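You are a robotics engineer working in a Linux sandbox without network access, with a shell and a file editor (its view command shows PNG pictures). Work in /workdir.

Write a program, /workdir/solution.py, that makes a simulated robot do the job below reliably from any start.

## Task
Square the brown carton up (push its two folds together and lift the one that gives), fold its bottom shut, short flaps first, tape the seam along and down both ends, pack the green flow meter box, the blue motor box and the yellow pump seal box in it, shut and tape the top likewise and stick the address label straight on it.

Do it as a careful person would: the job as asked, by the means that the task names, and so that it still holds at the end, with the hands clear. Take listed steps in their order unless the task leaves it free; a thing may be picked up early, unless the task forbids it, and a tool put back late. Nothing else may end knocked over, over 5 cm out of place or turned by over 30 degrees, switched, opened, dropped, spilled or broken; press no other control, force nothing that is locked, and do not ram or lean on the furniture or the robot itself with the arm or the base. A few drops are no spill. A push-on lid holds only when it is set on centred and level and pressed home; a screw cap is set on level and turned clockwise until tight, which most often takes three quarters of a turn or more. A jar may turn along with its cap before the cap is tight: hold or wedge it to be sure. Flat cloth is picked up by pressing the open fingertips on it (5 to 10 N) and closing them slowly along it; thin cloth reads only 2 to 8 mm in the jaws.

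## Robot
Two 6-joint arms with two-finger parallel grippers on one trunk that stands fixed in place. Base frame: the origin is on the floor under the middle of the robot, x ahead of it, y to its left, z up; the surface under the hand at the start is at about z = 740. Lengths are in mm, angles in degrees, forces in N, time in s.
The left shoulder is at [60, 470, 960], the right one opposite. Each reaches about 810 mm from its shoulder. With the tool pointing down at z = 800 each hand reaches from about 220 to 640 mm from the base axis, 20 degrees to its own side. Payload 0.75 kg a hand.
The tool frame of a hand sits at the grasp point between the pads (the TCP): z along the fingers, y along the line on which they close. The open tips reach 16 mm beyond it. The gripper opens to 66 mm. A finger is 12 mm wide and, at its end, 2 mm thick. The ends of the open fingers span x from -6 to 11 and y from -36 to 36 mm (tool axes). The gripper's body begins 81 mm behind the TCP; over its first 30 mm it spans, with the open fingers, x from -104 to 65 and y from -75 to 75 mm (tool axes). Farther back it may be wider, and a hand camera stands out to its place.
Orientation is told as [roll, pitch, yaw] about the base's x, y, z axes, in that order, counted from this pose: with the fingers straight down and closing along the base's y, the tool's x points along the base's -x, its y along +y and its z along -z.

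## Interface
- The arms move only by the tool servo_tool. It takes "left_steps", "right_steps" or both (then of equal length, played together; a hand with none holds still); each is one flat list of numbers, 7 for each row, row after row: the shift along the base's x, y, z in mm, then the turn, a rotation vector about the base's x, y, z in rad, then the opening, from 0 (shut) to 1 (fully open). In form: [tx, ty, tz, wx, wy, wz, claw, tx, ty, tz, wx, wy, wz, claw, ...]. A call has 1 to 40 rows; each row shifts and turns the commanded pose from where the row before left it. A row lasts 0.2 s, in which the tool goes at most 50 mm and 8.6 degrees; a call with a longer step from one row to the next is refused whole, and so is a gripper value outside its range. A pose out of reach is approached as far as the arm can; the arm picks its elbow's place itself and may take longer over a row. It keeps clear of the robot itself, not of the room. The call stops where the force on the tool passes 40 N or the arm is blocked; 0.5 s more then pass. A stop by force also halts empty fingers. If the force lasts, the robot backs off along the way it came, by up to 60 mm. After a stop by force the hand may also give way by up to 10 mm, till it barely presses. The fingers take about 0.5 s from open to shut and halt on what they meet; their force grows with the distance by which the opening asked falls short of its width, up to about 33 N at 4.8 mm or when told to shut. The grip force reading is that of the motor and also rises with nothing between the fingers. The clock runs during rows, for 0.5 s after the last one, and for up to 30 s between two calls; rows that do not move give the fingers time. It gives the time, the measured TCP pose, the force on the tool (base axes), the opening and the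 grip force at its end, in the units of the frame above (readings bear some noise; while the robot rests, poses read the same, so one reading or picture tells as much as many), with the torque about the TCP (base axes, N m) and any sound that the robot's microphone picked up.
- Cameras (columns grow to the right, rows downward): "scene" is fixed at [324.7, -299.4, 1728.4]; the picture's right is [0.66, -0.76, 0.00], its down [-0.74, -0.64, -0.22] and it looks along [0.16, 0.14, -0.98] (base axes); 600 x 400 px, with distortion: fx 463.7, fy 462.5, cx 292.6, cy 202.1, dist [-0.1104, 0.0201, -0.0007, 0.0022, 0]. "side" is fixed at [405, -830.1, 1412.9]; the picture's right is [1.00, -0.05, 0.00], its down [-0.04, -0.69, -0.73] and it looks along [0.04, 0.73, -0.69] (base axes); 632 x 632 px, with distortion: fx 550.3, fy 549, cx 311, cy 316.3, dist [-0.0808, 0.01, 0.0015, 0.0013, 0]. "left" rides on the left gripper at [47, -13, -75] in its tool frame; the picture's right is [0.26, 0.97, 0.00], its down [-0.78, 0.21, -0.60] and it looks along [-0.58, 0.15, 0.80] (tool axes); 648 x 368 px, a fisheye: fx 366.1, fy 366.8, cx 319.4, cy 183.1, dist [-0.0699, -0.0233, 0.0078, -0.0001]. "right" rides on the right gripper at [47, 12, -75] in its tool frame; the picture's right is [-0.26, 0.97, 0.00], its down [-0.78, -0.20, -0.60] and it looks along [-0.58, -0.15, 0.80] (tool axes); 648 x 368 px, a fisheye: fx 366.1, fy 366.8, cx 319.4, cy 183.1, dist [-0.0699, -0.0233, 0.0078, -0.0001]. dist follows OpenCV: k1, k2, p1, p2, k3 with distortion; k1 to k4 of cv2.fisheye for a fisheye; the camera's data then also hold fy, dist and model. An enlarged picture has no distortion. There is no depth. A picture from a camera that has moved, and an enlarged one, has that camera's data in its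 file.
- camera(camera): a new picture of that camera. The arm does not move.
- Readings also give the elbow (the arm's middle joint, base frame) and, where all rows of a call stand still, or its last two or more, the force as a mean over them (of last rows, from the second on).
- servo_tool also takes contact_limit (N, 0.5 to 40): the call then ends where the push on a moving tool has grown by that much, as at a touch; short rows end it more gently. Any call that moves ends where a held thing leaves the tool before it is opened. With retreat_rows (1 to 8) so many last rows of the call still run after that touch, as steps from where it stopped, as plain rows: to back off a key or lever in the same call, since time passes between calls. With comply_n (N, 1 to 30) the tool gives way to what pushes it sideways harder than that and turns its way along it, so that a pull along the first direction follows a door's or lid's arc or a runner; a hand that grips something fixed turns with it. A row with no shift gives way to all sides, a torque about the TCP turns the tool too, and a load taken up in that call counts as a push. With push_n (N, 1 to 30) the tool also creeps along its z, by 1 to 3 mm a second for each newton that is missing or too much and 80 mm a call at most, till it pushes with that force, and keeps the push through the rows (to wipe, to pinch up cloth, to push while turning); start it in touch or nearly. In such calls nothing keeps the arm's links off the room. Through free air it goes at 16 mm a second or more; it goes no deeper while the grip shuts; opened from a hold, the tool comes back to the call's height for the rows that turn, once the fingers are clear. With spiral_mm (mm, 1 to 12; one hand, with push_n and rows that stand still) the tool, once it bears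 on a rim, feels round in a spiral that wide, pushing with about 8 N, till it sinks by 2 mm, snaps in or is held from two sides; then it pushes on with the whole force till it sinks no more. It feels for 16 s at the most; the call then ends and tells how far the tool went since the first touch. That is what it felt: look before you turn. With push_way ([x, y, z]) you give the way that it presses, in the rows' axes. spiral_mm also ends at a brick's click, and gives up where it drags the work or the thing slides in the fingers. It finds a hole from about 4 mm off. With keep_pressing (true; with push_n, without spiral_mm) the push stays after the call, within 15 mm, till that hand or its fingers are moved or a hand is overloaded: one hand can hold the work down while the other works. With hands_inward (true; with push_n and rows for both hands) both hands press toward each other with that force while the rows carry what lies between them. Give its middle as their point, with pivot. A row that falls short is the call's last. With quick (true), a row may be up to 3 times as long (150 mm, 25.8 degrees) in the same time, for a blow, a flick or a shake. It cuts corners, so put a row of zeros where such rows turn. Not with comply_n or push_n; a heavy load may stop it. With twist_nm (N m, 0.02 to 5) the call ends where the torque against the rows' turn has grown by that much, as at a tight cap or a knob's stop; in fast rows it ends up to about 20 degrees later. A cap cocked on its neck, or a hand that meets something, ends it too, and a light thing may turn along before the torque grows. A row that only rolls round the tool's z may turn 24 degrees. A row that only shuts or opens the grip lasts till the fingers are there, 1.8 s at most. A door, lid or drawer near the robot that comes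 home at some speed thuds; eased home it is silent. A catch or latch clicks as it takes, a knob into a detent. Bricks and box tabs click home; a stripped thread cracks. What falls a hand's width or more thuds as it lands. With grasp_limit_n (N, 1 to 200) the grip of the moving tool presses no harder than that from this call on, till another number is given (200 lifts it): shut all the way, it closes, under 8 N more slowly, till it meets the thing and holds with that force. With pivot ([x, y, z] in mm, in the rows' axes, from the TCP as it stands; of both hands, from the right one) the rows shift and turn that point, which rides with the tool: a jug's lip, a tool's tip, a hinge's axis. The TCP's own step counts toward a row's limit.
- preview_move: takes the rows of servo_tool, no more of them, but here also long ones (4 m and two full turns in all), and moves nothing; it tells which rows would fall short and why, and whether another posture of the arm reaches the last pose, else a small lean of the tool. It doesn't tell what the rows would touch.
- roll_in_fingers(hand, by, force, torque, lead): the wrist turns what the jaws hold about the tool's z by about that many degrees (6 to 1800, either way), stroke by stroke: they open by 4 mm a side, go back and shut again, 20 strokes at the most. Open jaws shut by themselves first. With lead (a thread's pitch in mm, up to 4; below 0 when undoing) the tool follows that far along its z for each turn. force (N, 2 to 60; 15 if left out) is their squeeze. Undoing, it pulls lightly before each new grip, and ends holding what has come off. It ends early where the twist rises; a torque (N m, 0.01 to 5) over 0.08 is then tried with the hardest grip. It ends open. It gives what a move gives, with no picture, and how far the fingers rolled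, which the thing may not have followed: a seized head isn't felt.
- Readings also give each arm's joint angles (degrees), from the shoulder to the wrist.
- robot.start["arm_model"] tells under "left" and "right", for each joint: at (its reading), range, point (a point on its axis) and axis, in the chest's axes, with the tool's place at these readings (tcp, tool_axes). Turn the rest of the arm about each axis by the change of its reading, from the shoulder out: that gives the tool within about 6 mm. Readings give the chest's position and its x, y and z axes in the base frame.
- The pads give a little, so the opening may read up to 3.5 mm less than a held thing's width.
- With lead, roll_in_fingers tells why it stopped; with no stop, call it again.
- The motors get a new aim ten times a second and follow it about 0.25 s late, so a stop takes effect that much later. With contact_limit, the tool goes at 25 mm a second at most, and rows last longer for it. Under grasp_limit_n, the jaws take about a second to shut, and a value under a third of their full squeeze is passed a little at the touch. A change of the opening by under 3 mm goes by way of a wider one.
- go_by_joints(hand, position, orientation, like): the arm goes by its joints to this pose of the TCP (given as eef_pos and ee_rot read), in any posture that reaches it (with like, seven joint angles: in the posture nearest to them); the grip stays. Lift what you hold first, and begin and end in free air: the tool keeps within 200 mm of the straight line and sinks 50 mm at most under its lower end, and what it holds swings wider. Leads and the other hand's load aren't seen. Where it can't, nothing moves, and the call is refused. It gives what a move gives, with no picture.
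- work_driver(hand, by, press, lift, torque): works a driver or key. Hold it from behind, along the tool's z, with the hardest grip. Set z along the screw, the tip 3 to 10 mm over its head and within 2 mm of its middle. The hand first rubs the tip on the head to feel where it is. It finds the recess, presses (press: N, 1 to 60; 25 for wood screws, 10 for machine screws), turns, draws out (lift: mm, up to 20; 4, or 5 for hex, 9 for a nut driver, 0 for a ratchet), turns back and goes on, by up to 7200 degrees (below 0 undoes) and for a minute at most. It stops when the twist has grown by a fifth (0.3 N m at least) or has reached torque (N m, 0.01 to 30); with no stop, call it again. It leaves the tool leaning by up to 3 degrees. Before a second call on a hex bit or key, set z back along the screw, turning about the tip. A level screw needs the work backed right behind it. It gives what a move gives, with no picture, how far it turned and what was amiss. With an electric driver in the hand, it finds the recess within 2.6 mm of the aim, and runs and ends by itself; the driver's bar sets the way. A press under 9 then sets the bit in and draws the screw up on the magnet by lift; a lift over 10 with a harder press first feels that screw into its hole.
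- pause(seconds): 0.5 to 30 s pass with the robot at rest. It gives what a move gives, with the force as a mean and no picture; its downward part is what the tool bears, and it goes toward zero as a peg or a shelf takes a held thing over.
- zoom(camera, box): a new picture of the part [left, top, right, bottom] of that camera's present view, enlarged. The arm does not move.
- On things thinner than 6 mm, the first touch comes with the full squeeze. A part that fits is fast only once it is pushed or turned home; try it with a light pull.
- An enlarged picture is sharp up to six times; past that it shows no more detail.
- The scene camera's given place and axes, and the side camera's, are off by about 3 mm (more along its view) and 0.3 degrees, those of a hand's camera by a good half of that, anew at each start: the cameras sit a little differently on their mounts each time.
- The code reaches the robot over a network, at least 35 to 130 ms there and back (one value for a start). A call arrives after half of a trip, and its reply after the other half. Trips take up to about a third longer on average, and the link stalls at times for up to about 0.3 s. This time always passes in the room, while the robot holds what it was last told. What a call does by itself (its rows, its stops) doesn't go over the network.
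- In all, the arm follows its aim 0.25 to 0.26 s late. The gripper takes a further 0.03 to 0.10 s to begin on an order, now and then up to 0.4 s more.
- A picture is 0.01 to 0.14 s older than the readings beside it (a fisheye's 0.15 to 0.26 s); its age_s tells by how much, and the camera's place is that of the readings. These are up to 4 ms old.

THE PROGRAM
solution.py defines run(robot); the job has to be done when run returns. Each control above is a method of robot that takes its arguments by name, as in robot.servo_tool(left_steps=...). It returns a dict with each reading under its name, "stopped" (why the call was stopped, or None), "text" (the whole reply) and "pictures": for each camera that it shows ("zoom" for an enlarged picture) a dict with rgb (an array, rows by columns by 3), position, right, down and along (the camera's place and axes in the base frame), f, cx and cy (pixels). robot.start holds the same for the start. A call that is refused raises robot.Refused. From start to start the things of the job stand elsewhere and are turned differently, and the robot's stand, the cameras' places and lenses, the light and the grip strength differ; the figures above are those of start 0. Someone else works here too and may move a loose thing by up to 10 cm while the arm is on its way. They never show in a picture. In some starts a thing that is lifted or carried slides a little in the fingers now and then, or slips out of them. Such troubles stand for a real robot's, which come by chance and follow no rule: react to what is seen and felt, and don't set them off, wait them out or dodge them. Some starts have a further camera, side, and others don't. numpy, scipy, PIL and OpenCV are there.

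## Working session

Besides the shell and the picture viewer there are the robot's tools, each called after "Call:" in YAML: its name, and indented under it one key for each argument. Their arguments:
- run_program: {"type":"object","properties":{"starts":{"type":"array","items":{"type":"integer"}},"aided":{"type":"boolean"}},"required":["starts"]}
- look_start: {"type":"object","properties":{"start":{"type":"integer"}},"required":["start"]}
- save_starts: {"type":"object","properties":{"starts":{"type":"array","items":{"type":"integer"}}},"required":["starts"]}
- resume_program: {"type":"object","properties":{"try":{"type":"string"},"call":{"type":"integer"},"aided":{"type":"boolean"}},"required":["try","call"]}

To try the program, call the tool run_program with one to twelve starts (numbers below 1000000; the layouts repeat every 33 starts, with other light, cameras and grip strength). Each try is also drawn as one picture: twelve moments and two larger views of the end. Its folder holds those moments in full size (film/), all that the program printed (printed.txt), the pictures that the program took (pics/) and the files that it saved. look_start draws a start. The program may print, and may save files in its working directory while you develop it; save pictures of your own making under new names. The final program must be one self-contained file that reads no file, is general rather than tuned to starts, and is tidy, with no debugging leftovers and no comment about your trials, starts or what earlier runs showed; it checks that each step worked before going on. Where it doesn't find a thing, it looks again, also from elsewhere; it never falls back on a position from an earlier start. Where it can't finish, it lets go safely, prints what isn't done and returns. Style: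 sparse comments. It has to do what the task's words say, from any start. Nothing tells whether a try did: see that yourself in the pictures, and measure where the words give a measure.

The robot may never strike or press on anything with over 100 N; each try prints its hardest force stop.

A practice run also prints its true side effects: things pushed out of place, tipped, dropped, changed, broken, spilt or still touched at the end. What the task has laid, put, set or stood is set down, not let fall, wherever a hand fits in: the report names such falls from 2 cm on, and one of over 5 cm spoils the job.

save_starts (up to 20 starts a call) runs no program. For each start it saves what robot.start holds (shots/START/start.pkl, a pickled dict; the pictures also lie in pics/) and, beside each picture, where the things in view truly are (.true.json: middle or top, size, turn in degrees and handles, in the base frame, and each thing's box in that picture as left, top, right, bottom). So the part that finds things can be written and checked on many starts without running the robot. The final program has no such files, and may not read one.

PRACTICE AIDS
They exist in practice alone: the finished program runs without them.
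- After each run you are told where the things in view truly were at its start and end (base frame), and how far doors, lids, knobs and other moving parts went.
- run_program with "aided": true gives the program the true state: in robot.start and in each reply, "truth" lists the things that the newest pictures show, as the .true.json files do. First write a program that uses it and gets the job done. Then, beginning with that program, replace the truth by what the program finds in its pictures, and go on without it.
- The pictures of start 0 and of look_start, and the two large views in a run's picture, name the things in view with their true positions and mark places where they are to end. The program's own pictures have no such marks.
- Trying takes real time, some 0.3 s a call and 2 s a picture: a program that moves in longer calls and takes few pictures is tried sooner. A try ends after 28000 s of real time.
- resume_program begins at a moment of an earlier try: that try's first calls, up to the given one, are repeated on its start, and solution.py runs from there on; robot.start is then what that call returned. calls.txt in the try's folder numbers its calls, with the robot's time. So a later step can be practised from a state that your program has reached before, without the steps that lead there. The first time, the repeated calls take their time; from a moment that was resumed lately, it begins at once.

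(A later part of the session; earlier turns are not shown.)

```bash
cd /workdir; cat src/a_geometry.py src/b_arms.py
```

```text
"""Squares, tapes, packs, shuts and labels the carton. Millimetres, degrees and newtons throughout."""
import copy
import itertools
import re
from collections import namedtuple

import cv2
import numpy as np

X, Y, Z = np.eye(3)
NONE = np.zeros(3)
HANDS = ("left", "right")
TABLE = 740.0


class Trouble(Exception):
    pass


# ---------------------------------------------------------------- geometry

def vec(*v):
    return np.array(v, float)


def norm(v):
    return float(np.linalg.norm(v))


def unit(v):
    return v / norm(v)


def sin(a):
    return np.sin(np.radians(a))


def cos(a):
    return np.cos(np.radians(a))


def wrap(a, period=360):
    return (a + period / 2) % period - period / 2


def heading(v):
    return float(np.degrees(np.arctan2(v[1], v[0])))


def spin(v):
    return cv2.Rodrigues(np.radians(v))[0]


def turn(axis, angle):
    return spin(unit(axis) * angle)


def between(R0, R1):
    return np.degrees(cv2.Rodrigues(R1 @ R0.T)[0].ravel())


def axes(z, y):
    z = unit(z)
    y = unit(y - z * (y @ z))
    return np.column_stack([np.cross(y, z), y, z])


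def down(head, tilt=0, roll=0):
    """The tool's axes with the fingers down, leaning by tilt so that they point toward the heading."""
    return turn(Z, head) @ turn(Y, -tilt) @ turn(Z, roll) @ np.diag([-1.0, 1, -1])


class Pose:
    def __init__(self, p, R=np.eye(3)):
        self.p, self.R = np.array(p, float), R
        self.u, self.v, self.w = R.T

    def __call__(self, u, v=0, w=0):
        return self.p + self.R @ (u, v, w)

    def __matmul__(self, other):
        return Pose(self(*other.p), self.R @ other.R)

    def __add__(self, shift):
        return Pose(self.p + shift, self.R)

    def __sub__(self, shift):
        return Pose(self.p - shift, self.R)

    @property
    def yaw(self):
        return heading(self.u)

    def inverse(self):
        return Pose(-self.p @ self.R, self.R.T)

    def world(self, points):
        return points @ self.R.T + self.p

    def local(self, points):
        return (points - self.p) @ self.R

    def toward(self, other, t):
        return Pose(self.p + (other.p - self.p) * t, spin(between(self.R, other.R) * t) @ self.R)


def level(x, y, z, yaw):
    return Pose((x, y, z), turn(Z, yaw))


def nudge(x):
    return Pose(x[:3], spin(x[3:6]))


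def cuboid(size, middle=NONE):
    face = vec([-1, -1, 1], [1, -1, 1], [1, 1, 1], [-1, 1, 1])
    return np.array([np.roll(face * (1, 1, s), k, 1) for k in range(3) for s in (1, -1)]) * size / 2 + middle


def frustum(low, high, n):
    """Points through the solid between two rectangles, each given as (x0, x1, y0, y1, z)."""
    return np.array([(x, y, r[4]) for r in np.linspace(low, high, n[2])
                     for x in np.linspace(r[0], r[1], n[0]) for y in np.linspace(r[2], r[3], n[1])])


class Block:
    def __init__(self, pose, size):
        self.pose, self.size = pose, np.array(size, float)

    def gap(self, points):
        d = np.abs(self.pose.local(points)) - self.size / 2
        return float((np.linalg.norm(np.maximum(d, 0), axis=-1) + np.minimum(d.max(-1), 0)).min())

    def points(self):
        a, b, c = self.size / 2
        n = np.clip(self.size // 25 + 2, 2, 12).astype(int)
        return self.pose.world(frustum((-a, a, -b, b, -c), (-a, a, -b, b, c), n))


def clearance(points, blocks):
    return min((b.gap(points) for b in blocks), default=1e3)


# ---------------------------------------------------------------- the arms

UPPER, ELBOW_SET, FORE, HAND, TIP, JAW = 305.9, 11.31, 300.0, 199.7, 16.0, 66.0
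REACH = 599.0
LIMITS = vec([-172, -101, 6, -172, -102, -172], [172, 68, 174, 172, 123, 172])
STIFFNESS = vec(70, 250, 180, 28, 45, 6.5) * np.pi / 180     # N m per degree
FRICTION = vec(0.27, 0.66, 0.5, 0.22, 0.15, 0.36)            # degrees by which a joint trails
SAG = vec(0, 3.3, 1.3, 5.3, 3.5, 0)                          # degrees per metre of lever
REST = vec(-25, -18, 112, 0, 80, 0)
BODY = [frustum((-22, 28, -76, 76, -78), (-22, 28, -76, 76, -110), (3, 8, 2)),
        frustum((28, 62, -28, 28, -74), (28, 62, -28, 28, -96), (2, 3, 2)),
        frustum((-119, -66, -27, 27, -92), (-119, -22, -27, 27, -138), (4, 3, 3)),
        frustum((-35, 35, -35, 35, -110), (-35, 35, -35, 35, -225), (3, 3, 5))]

Aim = namedtuple("Aim", "pose width force", defaults=(None, NONE))


def tips(point, R, width=None, force=NONE):
    return Aim(Pose(point - TIP * R[:, 2], R), width, force)


def fingers(width):
    w = width / 2
    one = frustum((-6, 6, w, w + 2, TIP), (-28, 28, w, w + 30, -56), (3, 2, 7))
    return [one, one * (1, -1, 1)]


def reading(reply, hand):
    roll, pitch, yaw = reply[hand + "_ee_rot"]
    return Pose(reply[hand + "_eef_pos"], turn(Z, yaw) @ turn(Y, pitch) @ turn(X, roll) @ down(0))


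class Arm:
    """One arm. Its true joint angles differ from the read ones by a bias and a flex, both found from pictures."""

    def __init__(self, hand, reply):
        self.hand, self.side = hand, 1 if hand == "right" else -1
        self.shoulder = vec(*reply["arm_model"][hand]["point"][1]) + reply["chest position"]
        self.error, self.way = np.zeros(10), np.zeros(6)
        self.take_up()
        self.read(reply)
        self.lens = self.told.inverse() @ camera_pose(reply["pictures"][hand])
        self.opening = self.width
        self.anchor()

    def take_up(self, points=np.zeros((0, 3)), weight=0.0, nose=NONE):
        """Notes what the hand holds: points through it, its weight, and the point with which it presses."""
        self.carried, self.weight, self.nose = points, weight, nose

    def read(self, reply):
        self.told = reading(reply, self.hand)
        self.q = np.delete(vec(*reply[self.hand + "_joint angles"]), 2)
        self.width = reply[self.hand + "_width"]

    def chain(self, q):
        """The tool's pose, and a point and the axis of each joint."""
        waist = turn(Z, self.side * q[0])
        elbow = self.shoulder + waist @ (sin(q[1] + ELBOW_SET), 0, cos(q[1] + ELBOW_SET)) * UPPER
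        fore = waist @ turn(Y, q[1] + q[2]) @ turn(Z, self.side * q[3])
        wrist = elbow + fore[:, 2] * FORE
        R = fore @ turn(Y, q[4]) @ turn(Z, self.side * q[5])
        return (Pose(wrist + R[:, 2] * HAND, R), vec(self.shoulder, self.shoulder, elbow, wrist, wrist, wrist),
                vec(Z * self.side, waist[:, 1], waist[:, 1], fore[:, 2] * self.side, fore[:, 1], R[:, 2] * self.side))

    def fk(self, q):
        return self.chain(q)[0]

    def stretch(self, pose):
        return norm(pose(0, 0, -HAND) - self.shoulder)

    def ik(self, pose, bend=1):
        """Joint angles with the wrist bent the given way, or None."""
        w = pose(0, 0, -HAND) - self.shoulder
        d = norm(w)
        if not 150 < d < REACH + 3:
            return None
        lift = 90 - np.degrees(np.arcsin(w[2] / d))
        upper = lift - np.degrees(np.arccos((UPPER ** 2 + d * d - FORE ** 2) / (2 * UPPER * d))) - ELBOW_SET
        fore = lift + np.degrees(np.arccos((FORE ** 2 + d * d - UPPER ** 2) / (2 * FORE * d)))
        M = (turn(Z, heading(w)) @ turn(Y, fore)).T @ pose.R
        q = vec(self.side * heading(w), upper, fore - upper, self.side * heading(bend * M[:, 2]),
                bend * np.degrees(np.arccos(np.clip(M[2, 2], -1, 1))),
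                self.side * heading(bend * M[2] * (-1, 1, 1)))
        return q if self.slack(q) > 0 else None

    def slack(self, q):
        """How far the joints are from their ends and the wrist from straight."""
        read = q - self.error[:6]
        return min((read - LIMITS[0]).min(), (LIMITS[1] - read).min(), read[4] * np.sign(q[4]) - 5)

    def lean(self, pose, limit=REACH - 6):
        """The pose, tilted away from the shoulder as far as the reach needs."""
        axis = np.cross(pose.p - self.shoulder, Z)
        for angle in range(0, 70, 2):
            leaning = Pose(pose.p, turn(axis, angle) @ pose.R)
            if self.stretch(leaning) < limit:
                break
        return leaning

    def levers(self, q):
        pose, points, axis = self.chain(q)
        elbow, wrist, hand = points[2], points[3], pose(0, 0, 90 - HAND)
        masses = vec(hand, (elbow + wrist + hand) / 3, (wrist + hand) / 2, hand, hand, hand)
        return (np.cross(masses - points, -Z) * axis).sum(1) / 1000

    def bias(self, levers, error=None):
        error = self.error if error is None else error
        return error[:6] + np.r_[0, error[6:10], 0] * (levers - (0, 0.3, 0.2, 0, 0, 0))

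    @property
    def actual(self):
        return self.q + self.bias(self.levers(self.q))

    @property
    def pose(self):
        return self.fk(self.actual) @ self.fk(self.q).inverse() @ self.told

    @property
    def tip(self):
        return self.pose(0, 0, TIP)

    def cloud(self, width=None):
        return np.vstack(BODY + fingers(self.opening if width is None else width) + [self.carried])

    def give(self, q, force):
        """How far the joints' commands lie from q while the tool is there and exerts the force, friction aside."""
        (pose, points, axis), levers = self.chain(q), self.levers(q)
        moment = np.cross(pose(*self.nose) - points, force) + np.cross(pose(*self.nose / 3) - points, Z * self.weight)
        torque = (moment * axis).sum(1) / 1000
        return torque / STIFFNESS - SAG * levers - self.bias(levers)

    def anchor(self):
        """At rest in free air the readings tell where the command stands."""
        self.joints, self.force = self.actual, NONE
        self.drive = self.joints + self.give(self.joints, NONE)
        self.sent = self.fk(self.drive + FRICTION * self.way)

    def command(self, q, force):
        drive = q + self.give(q, force)
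        self.way = np.clip(self.way + (drive - self.drive) / 0.08, -1, 1)
        self.joints, self.force, self.drive = q, force, drive
        return self.fk(drive + FRICTION * self.way)

    @property
    def goal(self):
        return self.fk(self.joints)


class Arms:
    def __init__(self, robot):
        self.robot = robot
        self.left, self.right = (Arm(hand, robot.start) for hand in HANDS)
        self.both = (self.left, self.right)
        self.heard = ""

    def take(self, reply):
        for arm in self.both:
            arm.read(reply)
        self.heard += " ".join(re.findall(r"heard.*", reply["text"]))
        return reply

    def wait(self, seconds):
        self.take(self.robot.pause(seconds=seconds))

    def play(self, tracks, **options):
        """Runs lists of (joints, width, force), an entry to a row. False if the call was stopped."""
        poses = {arm: [arm.sent] + [arm.command(q, force) for q, _, force in track] for arm, track in tracks.items()}
        rows = {arm: [] for arm in tracks}
        for i in range(len(next(iter(tracks.values())))):
            steps = {arm: (P[i + 1].p - P[i].p, between(P[i].R, P[i + 1].R)) for arm, P in poses.items()}
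            n = int(max(max(norm(shift) / 49.5, norm(angle) / 8.5) for shift, angle in steps.values())) + 1
            for arm, (shift, angle) in steps.items():
                rows[arm] += [np.r_[shift / n, np.radians(angle) / n, np.clip(tracks[arm][i][1] / JAW, 0, 1)]] * n
        for first in range(0, len(next(iter(rows.values()))), 40):
            steps = {arm.hand + "_steps": np.ravel(r[first:first + 40]).tolist() for arm, r in rows.items()}
            stopped = self.take(self.robot.servo_tool(**steps, **options))["stopped"]
            if stopped:
                found = re.search(r"row (\d+)", stopped)
                for arm, r in rows.items():
                    self.halted(arm, r[:first + (int(found[1]) if found else 1)], "row's line" in stopped)
                if "as was asked" not in stopped:
                    raise Trouble("the %s" % stopped.split(";")[0].replace("stopped", "arm stopped", 1))
                return False
        for arm in tracks:
            arm.sent, arm.opening = poses[arm][-1], tracks[arm][-1][1]
        return True

    @staticmethod
    def halted(arm, rows, on_line):
        sent = arm.sent
        for row in rows:
            sent = Pose(sent.p + row[:3], spin(np.degrees(row[3:6])) @ sent.R)
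        line = rows[-1][:3]
        arm.anchor()
        arm.opening = rows[-1][6] * JAW
        arm.sent = sent + line * ((arm.told.p - sent.p) @ line) / (line @ line + 1e-9) if on_line else arm.told

    def move(self, left=None, right=None, speed=120, rate=36, **options):
        """Takes each hand along straight lines through its aims. Lists for two hands are played together."""
        ways = {arm: way if isinstance(way, list) else [way] for arm, way in zip(self.both, (left, right)) if way}
        last = {arm: Aim(arm.goal, arm.opening, arm.force) for arm in ways}
        tracks = {arm: [] for arm in ways}
        for i in range(max(map(len, ways.values()))):
            aims = {arm: way[min(i, len(way) - 1)] for arm, way in ways.items()}
            n = int(max(max(norm(a.pose.p - last[arm].pose.p) / speed, norm(a.force - last[arm].force) / 25,
                            norm(between(last[arm].pose.R, a.pose.R)) / rate) for arm, a in aims.items()) * 5) + 1
            for arm, aim in aims.items():
                was = last[arm]
                last[arm] = aim = aim._replace(width=was.width if aim.width is None else aim.width)
                for t in np.arange(1, n + 1) / n:
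                    q = arm.ik(arm.lean(was.pose.toward(aim.pose, t), REACH), np.sign(arm.joints[4]))
                    if q is None or np.abs(q - (tracks[arm][-1][0] if tracks[arm] else arm.joints)).max() > 60:
                        raise Trouble("the %s hand cannot reach %s" % (arm.hand, aim.pose.p.round()))
                    tracks[arm].append((q, aim.width, was.force + (aim.force - was.force) * t))
        return self.play(tracks, **options)

    def go(self, arm, way, **options):
        return self.move(**{arm.hand: way}, **options)

    def glide(self, left=None, right=None, within=None, **options):
        """A move that ends in free air; with a tolerance, what is left of the error is taken out."""
        ways = {arm: way for arm, way in zip(self.both, (left, right)) if way}
        for _ in range(3):
            self.move(**{arm.hand: way for arm, way in ways.items()}, **options)
            goals = {arm: arm.goal for arm in ways}
            for arm in ways:
                arm.anchor()
            ways = {arm: Aim(g) for arm, g in goals.items() if within and norm(g.p - arm.pose.p) > within}
            if not ways:
                break

    def fly(self, arm, way, **options):
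        self.glide(**{arm.hand: way}, **options)

    def sweep(self, routes, speed=210, rate=38):
        """Takes arms through lists of joint angles, in free air."""
        tracks = {arm: [] for arm in routes}
        for arm, route in routes.items():
            for q0, q1 in zip([arm.joints] + route, route):
                P = [arm.fk(q) for q in np.linspace(q0, q1, 6)]
                n = int(25 * max(max(norm(b.p - a.p) / speed, norm(between(a.R, b.R)) / rate)
                                 for a, b in zip(P, P[1:]))) + 1
                tracks[arm] += [(q, arm.opening, NONE) for q in np.linspace(q0, q1, n + 1)[1:]]
        n = max(map(len, tracks.values())) + 1
        self.play({arm: track + track[-1:] * (n - len(track)) for arm, track in tracks.items()})
        for arm in routes:
            arm.anchor()

    def hop(self, arm, q):
        """Goes to the joint angles through the straight wrist, which the servo does not cross."""
        arm.way = np.sign(q - arm.joints)
        pose = arm.command(q, NONE)
        R = pose.R @ down(0)
        angles = [heading(R[2, :0:-1]), -float(np.degrees(np.arcsin(R[2, 0]))), heading(R[:, 0])]
        self.take(self.robot.go_by_joints(hand=arm.hand, position=pose.p.tolist(), orientation=angles,
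                                          like=np.insert(q, 2, 0).tolist()))
        arm.anchor()

    def grip(self, arm, width):
        self.play({arm: [(arm.joints, width, arm.force)] * 2})
        return arm.width
```

```bash
cd /workdir; cat src/c_sight.py src/d_things.py src/e_eyes.py
```

```text
# ---------------------------------------------------------------- pictures

# hue, its tolerance, and the strengths of colour between which a pixel begins to count and counts fully
COLOURS = {"brown": (-58, 15, 0, 0.37), "tape": (-59, 12, 0.44, 0.68), "yellow": (-82, 13, 0, 0.8),
           "green": (-147, 28, 0, 0.7), "blue": (133, 25, 0, 0.55), "red": (-6, 22, 0, 0.75)}
RIM = np.linspace(0, 1, 11)[:, None]
Fit = namedtuple("Fit", "x share length")


def camera_pose(picture):
    return Pose(picture["position"], axes(vec(*picture["along"]), vec(*picture["down"])))


def ramp(value, low, high):
    return np.clip((value - low) / (high - low), 0, 1)


def sample(image, uv):
    uv = uv.astype(np.float32)
    return cv2.remap(image, uv[..., 0], uv[..., 1], cv2.INTER_LINEAR, borderValue=np.nan)


def grey_of(rgb):
    """The colour cast and the brightness of the grey that fills most of a picture."""
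    p = rgb.reshape(-1, 3)[::7] + 8.0
    tint, cast = np.log(p[:, ::2] / p[:, 1:2]), np.zeros(2)
    for radius in (0.2, 0.12, 0.08, 0.05):
        grey = (p[:, 1] > 50) & (p.max(1) < 250) & (np.linalg.norm(tint - cast, axis=1) < radius)
        if grey.sum() < 50:
            return cast, np.median(p[:, 1])
        cast = np.median(tint[grey], 0)
    return cast, np.percentile(p[grey, 1], 60)


class View:
    def __init__(self, name, picture, grey=None):
        self.name, self.data, self.told = name, picture, camera_pose(picture)
        self.pose, self.grey, self.maps = self.told, grey or grey_of(picture["rgb"]), {}
        p = cv2.GaussianBlur(picture["rgb"].astype(np.float32), (0, 0), 0.7) + 8
        tint = np.log(p[..., ::2] / p[..., 1:2]) - self.grey[0]
        self.hue, self.strength = np.degrees(np.arctan2(tint[..., 1], tint[..., 0])), np.linalg.norm(tint, axis=-1)
        self.light = (p[..., 1] / self.grey[1]).astype(np.float32)
        self.clear = np.ones_like(self.light)

    def map(self, colour):
        if colour not in self.maps:
            if colour == "white":
                m = ramp(self.light, 1.1, 1.7) * ramp(self.strength, 0.3, 0.15)
            else:
                hue, tolerance, low, high = COLOURS[colour]
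                m = ramp(self.strength, low, high) * ramp(np.abs(wrap(self.hue - hue)), tolerance + 4, tolerance - 4)
            if colour in BOXES:
                printed = np.maximum(m, self.map("white") * cv2.dilate(m, np.ones((25, 25))))
                m = cv2.morphologyEx(printed, cv2.MORPH_CLOSE, np.ones((5, 5)))
            self.maps[colour] = m.astype(np.float32)
        return self.maps[colour]

    def project(self, points, pose=None):
        q, d = (pose or self.pose).local(points), self.data
        r = np.hypot(q[..., 0], q[..., 1]) + 1e-9
        angle = np.arctan2(r, q[..., 2])
        if d.get("model") == "fisheye":
            t = np.minimum(angle, 1.25)
            out = t * np.polyval([*d["dist"][::-1], 1], t * t) + angle - t
        else:
            out = np.tan(np.minimum(angle, 1.0))
        x, y = q[..., 0] / r * out, q[..., 1] / r * out
        if d.get("model") == "radial":
            k1, k2, p1, p2, k3 = d["dist"]
            s = np.polyval([k3, k2, k1, 1], out ** 2)
            x, y = (x * s + 2 * p1 * x * y + p2 * (out ** 2 + 2 * x * x),
                    y * s + 2 * p2 * x * y + p1 * (out ** 2 + 2 * y * y))
        return np.stack([d["cx"] + d["f"] * x, d["cy"] + d.get("fy", d["f"]) * y], -1)

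    def hide(self, points):
        points = points[self.pose.local(points)[:, 2] > 15]
        if len(points) > 2:
            hull = cv2.convexHull(self.project(points).astype(np.int32))
            cv2.fillConvexPoly(self.clear, hull, 0)
            cv2.polylines(self.clear, [hull], True, 0, 5)

    def at(self, colour, points):
        """How much of the colour shows at these points; nan where they are not in sight."""
        uv = self.project(points)
        return np.where(sample(self.clear, uv) > 0.5, sample(self.map(colour), uv), np.nan)


def seen(views, colour, points):
    values = np.array([view.at(colour, points) for view in views])
    count = np.isfinite(values).sum(0)
    return np.where(count > 0, np.nansum(values, 0) / np.maximum(count, 1), np.nan)


def grid(xs, ys, z):
    return np.stack(np.meshgrid(xs, ys, [z], indexing="ij"), -1)[:, :, 0].astype(float)


def blobs(views, colour, z, close):
    """Patches of a colour in the plane at height z, the largest first, as (area, middle, sides, yaw)."""
    points = grid(np.arange(190, 730, 3), np.arange(-850, 520, 3), z)
    mask = (np.nan_to_num(seen(views, colour, points)) > 0.55).astype(np.uint8)
    mask = cv2.morphologyEx(mask, cv2.MORPH_CLOSE, np.ones((close, close), np.uint8))
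    mask = cv2.morphologyEx(mask, cv2.MORPH_OPEN, np.ones((3, 3), np.uint8))
    found = []
    for contour in cv2.findContours(mask, cv2.RETR_EXTERNAL, cv2.CHAIN_APPROX_NONE)[0]:
        middle, sides, yaw = cv2.minAreaRect(points[contour[:, 0, 1], contour[:, 0, 0], :2].astype(np.float32))
        found.append((cv2.contourArea(contour) * 9, middle, sorted(sides)[::-1], yaw + 90 * (sides[1] > sides[0])))
    return sorted(found, reverse=True)


def rims(quads):
    return quads[:, :, None] * (1 - RIM) + np.roll(quads, -1, 1)[:, :, None] * RIM


def outline(view, pose, quads, colour, span):
    """Matches a model's outline with the nearest border of its colour, within span millimetres."""
    points = rims(quads)
    uv = view.project(points, pose)
    mask = np.zeros_like(view.light)
    for polygon in uv.reshape(len(quads), -1, 2):
        cv2.fillPoly(mask, [(polygon * 8).astype(np.int32)], 1, shift=3)
    along = np.gradient(uv, axis=2)
    length = np.linalg.norm(along, axis=-1) + 1e-9
    normal = along[..., ::-1] * (1, -1) / length[..., None]
    normal *= np.sign(((uv - uv.mean((1, 2), keepdims=True)) * normal).sum(-1))[..., None]
    scale = np.linalg.norm(points - pose.p, axis=-1).ravel() / view.data["f"]
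    uv, normal = uv.reshape(-1, 2), normal.reshape(-1, 2)
    across = uv[:, None] + normal[:, None] * vec(-2.5, 2.2)[:, None]
    inside, outside = sample(mask, across).T
    usable = (inside > 0.5) & (outside < 0.3) & (sample(view.clear, across).min(1) > 0.5)
    i = np.flatnonzero(usable & np.tile((RIM[:, 0] > 0) & (RIM[:, 0] < 1), len(quads) * 4))
    if not len(i):
        return None
    step, k = np.maximum(0.5, span / scale[i] / 12), np.arange(-12, 13)
    line = uv[i, None] + normal[i, None] * (np.arange(-16, 17) * step[:, None])[..., None]
    shade = sample(view.map(colour), line)
    drop = np.nan_to_num(sum(shade[:, 4 - j:29 - j] - shade[:, 4 + j:29 + j] for j in range(1, 5)) / 4)
    drop = np.maximum(drop, 0) * (sample(view.clear, line)[:, 6:31] > 0.5)
    best = np.argmax(drop * (1 - (k / 17) ** 2), 1)
    top = drop[np.arange(len(i)), best]
    peak = np.maximum(drop - 0.6 * top[:, None], 0) * (np.abs(np.arange(25) - best[:, None]) < 4) + 1e-9 * (k == 0)
    border = uv[i] + normal[i] * (peak @ k / peak.sum(1) * step)[:, None]
    return i, normal[i] * scale[i, None], border, ramp(top, 0.2, 0.45), length.ravel()[i] * scale[i]


def fit(views, model, guess, spread, spans=(24, 16, 10, 6, 4, 4), placed=lambda x, view: view.pose):
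    """Adjusts x until the outlines of model(x), a list of (quads, colour), lie on those in the pictures."""
    guess, spread = np.array(guess, float), np.array(spread, float)
    x = guess.copy()
    for span in spans:
        trials = [x] + [x + d for d in np.diag(spread * 0.02)]
        models = [[(rims(quads).reshape(-1, 3), quads, colour) for quads, colour in model(t)] for t in trials]
        errors, weights, lengths = [], [], []
        for view in views:
            poses = [placed(t, view) for t in trials]
            for part, (_, quads, colour) in enumerate(models[0]):
                match = outline(view, poses[0], quads, colour, span)
                if match:
                    i, normal, border, weight, length = match
                    local = np.array([pose.local(m[part][0][i]) for pose, m in zip(poses, models)])
                    errors.append(((view.project(local, Pose(NONE)) - border) * normal).sum(-1))
                    weights.append(weight)
                    lengths.append(length)
        if not errors:
            return Fit(x, 0.0, 0.0)
        errors, weight, length = np.hstack(errors), np.hstack(weights), np.hstack(lengths)
        slope, step, soft = (errors[1:] - errors[0]) / 0.02, np.zeros(len(x)), span / 3.5
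        for _ in range(5):
            error = errors[0] + step @ slope
            weighted = slope * weight * length / 8 / (1 + (error / soft) ** 2) ** 2 / max(soft, 1.5) ** 2
            step = np.linalg.solve(weighted @ slope.T + np.eye(len(x)), -weighted @ errors[0] - (x - guess) / spread)
        x = x + step * spread
    good = length @ ((weight > 0.3) & (np.abs(error) < 3))
    return Fit(x, good / length.sum(), good)


# ---------------------------------------------------------------- the things

LONG, SHORT, CARD, FLAP = 105.0, 80.0, 3.5, 81.5     # half the inner length and width, thickness, flap length
LONG_HINGE, SHORT_HINGE = 50.5, 47.2                 # above the middle of the walls
FLAT = 2.3                                           # the angle between the walls of the flat carton
BOXES = {"green": (95.0, 48.0, 38.0), "yellow": (75.0, 52.0, 28.0), "blue": (50.0, 50.0, 40.0)}
LABEL, FEEDER_TOP = (100.0, 76.0), TABLE + 75
ROLL, ROLLER, HANDLE = vec(36.5, 9.5, 0), vec(141.5, -50.5, 0), vec(-90.5, -17, 0)
PLATFORM = Block(Pose((-115, 0, 700)), (600, 1400, 270))
BACK = Block(Pose((665, 0, TABLE), turn(Y, 20)) @ Pose((50, 0, 140)), (100, 2000, 280))
TABLE_TOP = Block(Pose((700, 0, TABLE - 100)), (1000, 3000, 200))


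def carton(shear=0, upper=(0, 0, 0, 0), lower=(0, 0, 0, 0)):
    """Outer faces about the middle of the walls. Flaps, inward from upright: +v, far, -v, near; None leaves one out."""
    side = vec(sin(shear), cos(shear), 0) * SHORT
    corners = [side - X * LONG, side + X * LONG, X * LONG - side, -X * LONG - side]
    quads = []
    for i, (a, b) in enumerate(zip(corners, corners[1:] + corners[:1])):
        along = unit(b - a)
        out = np.cross(Z, along)
        hinge = SHORT_HINGE if i % 2 else LONG_HINGE
        quads.append(vec(a - Z * hinge, b - Z * hinge, b + Z * hinge, a + Z * hinge) + out * CARD)
        for up, angle in ((Z, upper[i]), (-Z, lower[i])):
            if angle is not None:
                flap, face = (up * cos(angle) - out * sin(angle)) * FLAP, out * cos(angle) + up * sin(angle)
                c, d = a + along * 2, b - along * 2
                quads.append(vec(c, d, d + flap, c + flap) + up * hinge + face * CARD)
    return np.array(quads)


def panels(pose, flaps):
    """The walls and upper flaps as blocks, thickened outward."""
    blocks = []
    for quad in pose.world(carton(0, flaps, (None,) * 4)):
        along, up = quad[1] - quad[0], quad[3] - quad[0]
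        R = axes(np.cross(along, up), up)
        blocks.append(Block(Pose(quad.mean(0) - R[:, 2] * (20 - CARD), R), (norm(along), norm(up), 40)))
    return blocks


def lying(base, angle):
    """The middle of a carton that lies on the wall whose middle is over base, its bottom flaps toward -v."""
    return base @ Pose((SHORT * cos(angle), 0, CARD + SHORT * sin(angle)), turn(X, 90))


def disc(middle, radius, height):
    ring = vec(*[(cos(a), sin(a), 0) for a in range(0, 361, 20)]) * radius + middle
    up = Z * height / 2
    sides = [(a - up, b - up, b + up, a + up) for a, b in zip(ring, ring[1:])]
    return vec(*sides, *[(middle + s, *(ring[i:i + 3] + s)) for i in range(0, 18, 2) for s in (up, -up)])


GUN = [(disc(ROLL + Z * 26, 36, 2), "red"), (cuboid((125, 24, 28), HANDLE), "red"), (disc(ROLL, 53, 50), "tape")]


def gun_model(pose):
    return [(pose.world(quads), colour) for quads, colour in GUN]


def box_model(colour, size, x):
    return [(level(x[0], x[1], TABLE + size[2] / 2, x[2]).world(cuboid(size)), colour)]


def lying_model(x):
    return [(lying(level(x[0], x[1], TABLE, x[2]), x[3]).world(carton(90 - x[3])), "brown")]


def label_model(x):
    return [(level(*x).world(cuboid((*LABEL, 0))[:1]), "white")]


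def best_fit(views, model, guesses, spread, **options):
    return max((fit(views, model, guess, spread, **options) for guess in guesses), key=lambda f: f.share * f.length)


def each_and_all(views):
    return [views] + [[view] for view in views] * (len(views) > 1)


def find_box(views, colour, near=None, anywhere=True):
    """The box as a Block, whichever face it lies on, or None."""
    a, b, c = BOXES[colour]
    if near:
        found = fit(views, lambda x: box_model(colour, near.size, x), (*near.pose.p[:2], near.pose.yaw), (20, 20, 20))
        if found.share > 0.7 and found.length > 90:
            return Block(level(*found.x[:2], near.pose.p[2], found.x[2]), near.size)
    for some in each_and_all(views) * anywhere:
        for _, middle, _, yaw in [p for p in blobs(some, colour, TABLE + c * 0.7, 7) if 500 < p[0] < 14000][:2]:
            fits = [(best_fit(views, lambda x: box_model(colour, size, x),
                              [(*middle, yaw + d) for d in (0, 30, 60, 90, 120, 150)], (20, 20, 25)), size, bonus)
                    for size, bonus in (((a, b, c), 0.1), ((a, c, b), 0), ((b, c, a), 0))]
            found, size, _ = max(fits, key=lambda f: f[0].share + f[2])
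            if found.share > 0.55 and found.length > 90:
                return Block(level(*found.x[:2], TABLE + size[2] / 2, found.x[2]), size)
    return None


def find_flat(views):
    """x, y, yaw and wall angle of the flat carton, or None."""
    for some in each_and_all(views):
        for _, middle, _, yaw in [p for p in blobs(some, "brown", TABLE + 8, 3) if p[0] > 25000][:1]:
            yaws = [wrap(yaw + d + 70, 180) - 70 for d in (0, -15, 15, 90)]
            guesses = [(middle[0] - 80 * cos(a), middle[1] - 80 * sin(a), a, FLAT) for a in yaws]
            found = best_fit(views, lying_model, guesses, (40, 40, 20, 0.5), spans=(50, 40, 30, 20, 12, 7, 4))
            if found.share > 0.55 and found.length > 450:
                return found.x
    return None


def find_gun(views):
    for some in each_and_all(views):
        for _, middle, _, _ in [p for p in blobs(some, "red", TABLE + 56, 3) if p[0] > 1500 and p[2][0] < 100][:2]:
            guesses = [(*(middle - (turn(Z, a) @ ROLL)[:2]), a) for a in range(-60, 61, 15)]
            found = best_fit(views, lambda x: gun_model(level(x[0], x[1], TABLE + 29, x[2])), guesses, (20, 20, 15))
            pose = level(found.x[0], found.x[1], TABLE + 29, found.x[2])
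            handle = seen(views, "red", pose.world(grid(np.arange(-140, -35, 10), [HANDLE[1]], 14)))
            if found.share > 0.45 and np.nansum(handle) > 2.5:
                return pose
    return None


def find_label(views):
    """The label on its feeder, with u pointing into the feeder, or None."""
    for some in each_and_all(views):
        for _, middle, _, yaw in [p for p in blobs(some, "white", FEEDER_TOP, 9) if 4000 < p[0] < 10500][:3]:
            found = best_fit(views, label_model, [(*middle, FEEDER_TOP, yaw + d) for d in (0, 90)], (15, 15, 0.5, 15))
            if found.share > 0.6 and found.length > 200:
                return level(*found.x[:3], wrap(found.x[3], 180))
    return None


def find_edge(views):
    """The x of the table's near edge: the last long straight border before the plain top."""
    xs = np.arange(196, 380, 2)
    points = grid(xs, np.arange(-760, 360, 8), TABLE)
    steps = []
    for view in views:
        uv = view.project(points)
        light = np.where(sample(view.clear, uv) > 0.5, sample(view.light, uv), np.nan)
        steps.append(np.abs(np.log(light[4:] / light[:-4])))
    steps = np.hstack(steps)
    count = np.isfinite(steps).sum(1)
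    share = (np.nan_to_num(steps) > 0.12).sum(1) / np.maximum(count, 40)
    border = np.flatnonzero(share > max(0.45, 0.7 * share.max()))
    return float(xs[border[-1]]) + 2 if len(border) else None


# ---------------------------------------------------------------- looking and finding the way

class Eyes(Arms):
    def __init__(self, robot):
        super().__init__(robot)
        self.mounts = {name: np.zeros(6) for name in robot.start["pictures"]}
        self.greys = {}
        self.things = {}

    def placed(self, view, mount, error=None):
        if view.name not in HANDS:
            return view.told @ nudge(mount)
        arm = getattr(self, view.name)
        return arm.fk(view.q + arm.bias(view.levers, error)) @ view.lens @ nudge(mount)

    def view(self, name):
        view = View(name, self.robot.camera(camera=name)["pictures"][name], self.greys.get(name))
        for arm in self.both:
            if arm.hand == name:
                view.q, view.levers, view.lens = arm.q, arm.levers(arm.q), arm.fk(arm.q).inverse() @ view.told
        view.pose = self.placed(view, self.mounts[name])
        for arm in self.both:
            tool, joints, _ = arm.chain(arm.actual)
            for part in fingers(arm.width) + BODY * (name != arm.hand):
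                view.hide(tool.world(part))
            for ends in (joints[1:3], joints[2:4]) * (name != arm.hand):
                view.hide(np.vstack([cuboid((66, 66, 66), end).reshape(-1, 3) for end in ends]))
        return view

    def look(self, *arms):
        return [self.view(name) for name in [*sorted(set(self.mounts) - set(HANDS)), *(arm.hand for arm in arms)]]

    def obstacles(self, *without):
        return [PLATFORM, BACK] + [block for name, block in self.things.items() if name not in without]

    def room(self, arm, route, blocks):
        """The least gap that the hand keeps on its way through these joint angles."""
        cloud, gap = arm.cloud(), 1e3
        for q0, q1 in zip(route, route[1:]):
            for q in np.linspace(q0, q1, int(np.abs(q1 - q0).max() / 4) + 2)[1:]:
                gap = min(gap, clearance(arm.fk(q).world(cloud), blocks))
        return gap

    @staticmethod
    def fits(arm, pose, blocks, width=JAW, bend=1):
        """The gap that the hand has at this pose; far below zero where the arm does not reach."""
        q = arm.ik(pose, bend)
        if q is None or arm.stretch(pose) > REACH - 8 or abs(q[4]) < 15 or arm.slack(q) < 3:
            return -1e3
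        return clearance(pose.world(arm.cloud(width)), blocks)

    def route(self, arm, goal, *without):
        """Joint angles that lead to the goal, over the things and clear of the other hand."""
        start, other = arm.joints, self.right if arm is self.left else self.left
        blocks = self.obstacles(*without) + [TABLE_TOP, Block(other.pose @ Pose((-28, 0, -110)), (190, 160, 250))]
        need = min(20, *(clearance(arm.fk(q).world(arm.cloud()), blocks) - 4 for q in (start, goal)))
        ups = [[arm.ik(arm.lean(arm.fk(q) + Z * up), np.sign(q[4])) for up in (70, 150, 240)] for q in (start, goal)]
        routes = [[]] + [[q] for pair in zip(*ups) for q in pair] + [list(pair) for pair in zip(*ups)]
        routes += [[a, REST * (1, 1, 1, 1, np.sign(goal[4]), 1), b] for a, b in zip(*ups)]
        best = None
        for via in (r for r in routes if all(q is not None for q in r)):
            gap = self.room(arm, [start] + via + [goal], blocks)
            if gap >= need:
                return via + [goal]
            best = max(best or (gap, via), (gap, via), key=lambda r: r[0])
        if best[0] < min(need, 0):
            raise Trouble("the %s hand has no free way to %s" % (arm.hand, arm.fk(goal).p.round()))
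        return best[1] + [goal]

    def travel(self, left=None, right=None, without=(), **options):
        routes = {}
        for arm, aim in zip(self.both, (left, right)):
            if aim:
                goal = arm.ik(arm.lean(aim.pose, REACH), np.sign(arm.joints[4]))
                if goal is None:
                    raise Trouble("the %s hand cannot reach %s" % (arm.hand, aim.pose.p.round()))
                routes[arm] = self.route(arm, goal, *without)
                arm.opening = arm.opening if aim.width is None else aim.width
        self.sweep(routes, **options)

    def send(self, arm, aim, *without, **options):
        self.travel(**{arm.hand: aim}, without=without, **options)

    def rest(self, *arms):
        self.sweep({arm: self.route(arm, REST) for arm in arms or self.both})

    def outlooks(self, arm, target, count):
        """Postures on the arm's own side, as unlike as can be, in which its camera faces the target."""
        found = []
        for x, y, z, roll in itertools.product((230, 330, 430, 530), (100, 220, 340), (980, 1070, 1160),
                                               (-70, -35, 0, 35, 70)):
            eye = vec(x, -70 - arm.side * y, z)
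            along = unit(target - eye)
            pose = Pose(eye, turn(along, roll) @ axes(along, -Z)) @ arm.lens.inverse()
            q, cloud = arm.ik(pose), pose.world(arm.cloud())
            if q is None or q[4] < 20 or np.abs(q[3::2]).max() > 115 or q[1] < -30 or norm(target - eye) > 560:
                continue
            own_side = (-arm.side * (cloud[:, 1] + 70)).min() > 25
            if own_side and cloud[:, 2].min() > self.skyline() + 50 and cloud[:, 0].max() < 640:
                found.append(q)
        chosen = [arm.joints]
        while found and len(chosen) <= count:
            chosen.append(max(found, key=lambda q: min(norm((q - c) * (1.5, 1.5, 1.5, 1, 1, 0.5)) for c in chosen)))
        tour = chosen[:1]
        while len(tour) < len(chosen):
            tour.append(min((q for q in chosen if not any(q is t for t in tour)), key=lambda q: norm(q - tour[-1])))
        return tour[1:]

    def skyline(self):
        return max([TABLE + 95] + [block.pose.p[2] + block.size[2] / 2 for block in self.things.values()])

    def search(self, finder, where, what):
        """What the finder makes of the fixed cameras' pictures, else of the hands' from several places."""
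        views = self.look()
        found = finder(views)
        for arm in sorted(self.both, key=lambda a: norm(a.shoulder - where)) if found is None else ():
            for q in self.outlooks(arm, where, 3):
                self.sweep({arm: self.route(arm, q)})
                found = finder([self.view(arm.hand)] + views)
                if found is not None:
                    break
            self.rest(arm)
            if found is not None:
                return found
            views = self.look()
        found = finder(views) if found is None else found
        if found is None:
            raise Trouble("cannot find " + what)
        return found

    def calibrate(self, views, flat, boxes):
        """Finds the errors of the arms and of the cameras' mounts that make all views of the things agree."""
        spread = {name: [1.5] * 3 + [0.2] * 3 + [2, 1, 1, 3.5, 3, 3.5] + [2] * 4 if name in HANDS
                  else [3, 3, 6, 0.3, 0.3, 0.3] for name in self.mounts}
        ends = np.cumsum([4 + 3 * len(boxes)] + [len(s) for s in spread.values()])
        part = {name: slice(a, b) for name, a, b in zip(spread, ends, ends[1:])}

        def model(x):
            return lying_model(x) + [box_model(colour, box.size, x[4 + 3 * i:])[0]
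                                     for i, (colour, box) in enumerate(boxes.items())]

        def placed(x, view):
            return self.placed(view, *np.split(x[part[view.name]], [6]))

        guess = np.r_[flat, [n for box in boxes.values() for n in (*box.pose.p[:2], box.pose.yaw)]]
        found = fit(views, model, np.r_[guess, np.zeros(ends[-1] - ends[0])],
                    [10, 10, 2, 0.1] + [10, 10, 5] * len(boxes) + sum(spread.values(), []),
                    (60, 45, 34, 24, 16, 10, 6, 5, 4), placed)
        if found.share < 0.75:
            return False
        for name in self.mounts:
            self.mounts[name] = found.x[part[name]][:6]
            self.greys[name] = tuple(np.median([v.grey[i] for v in views if v.name == name], 0) for i in (0, 1))
        for arm in self.both:
            arm.error = found.x[part[arm.hand]][6:]
            arm.anchor()
        return found
```

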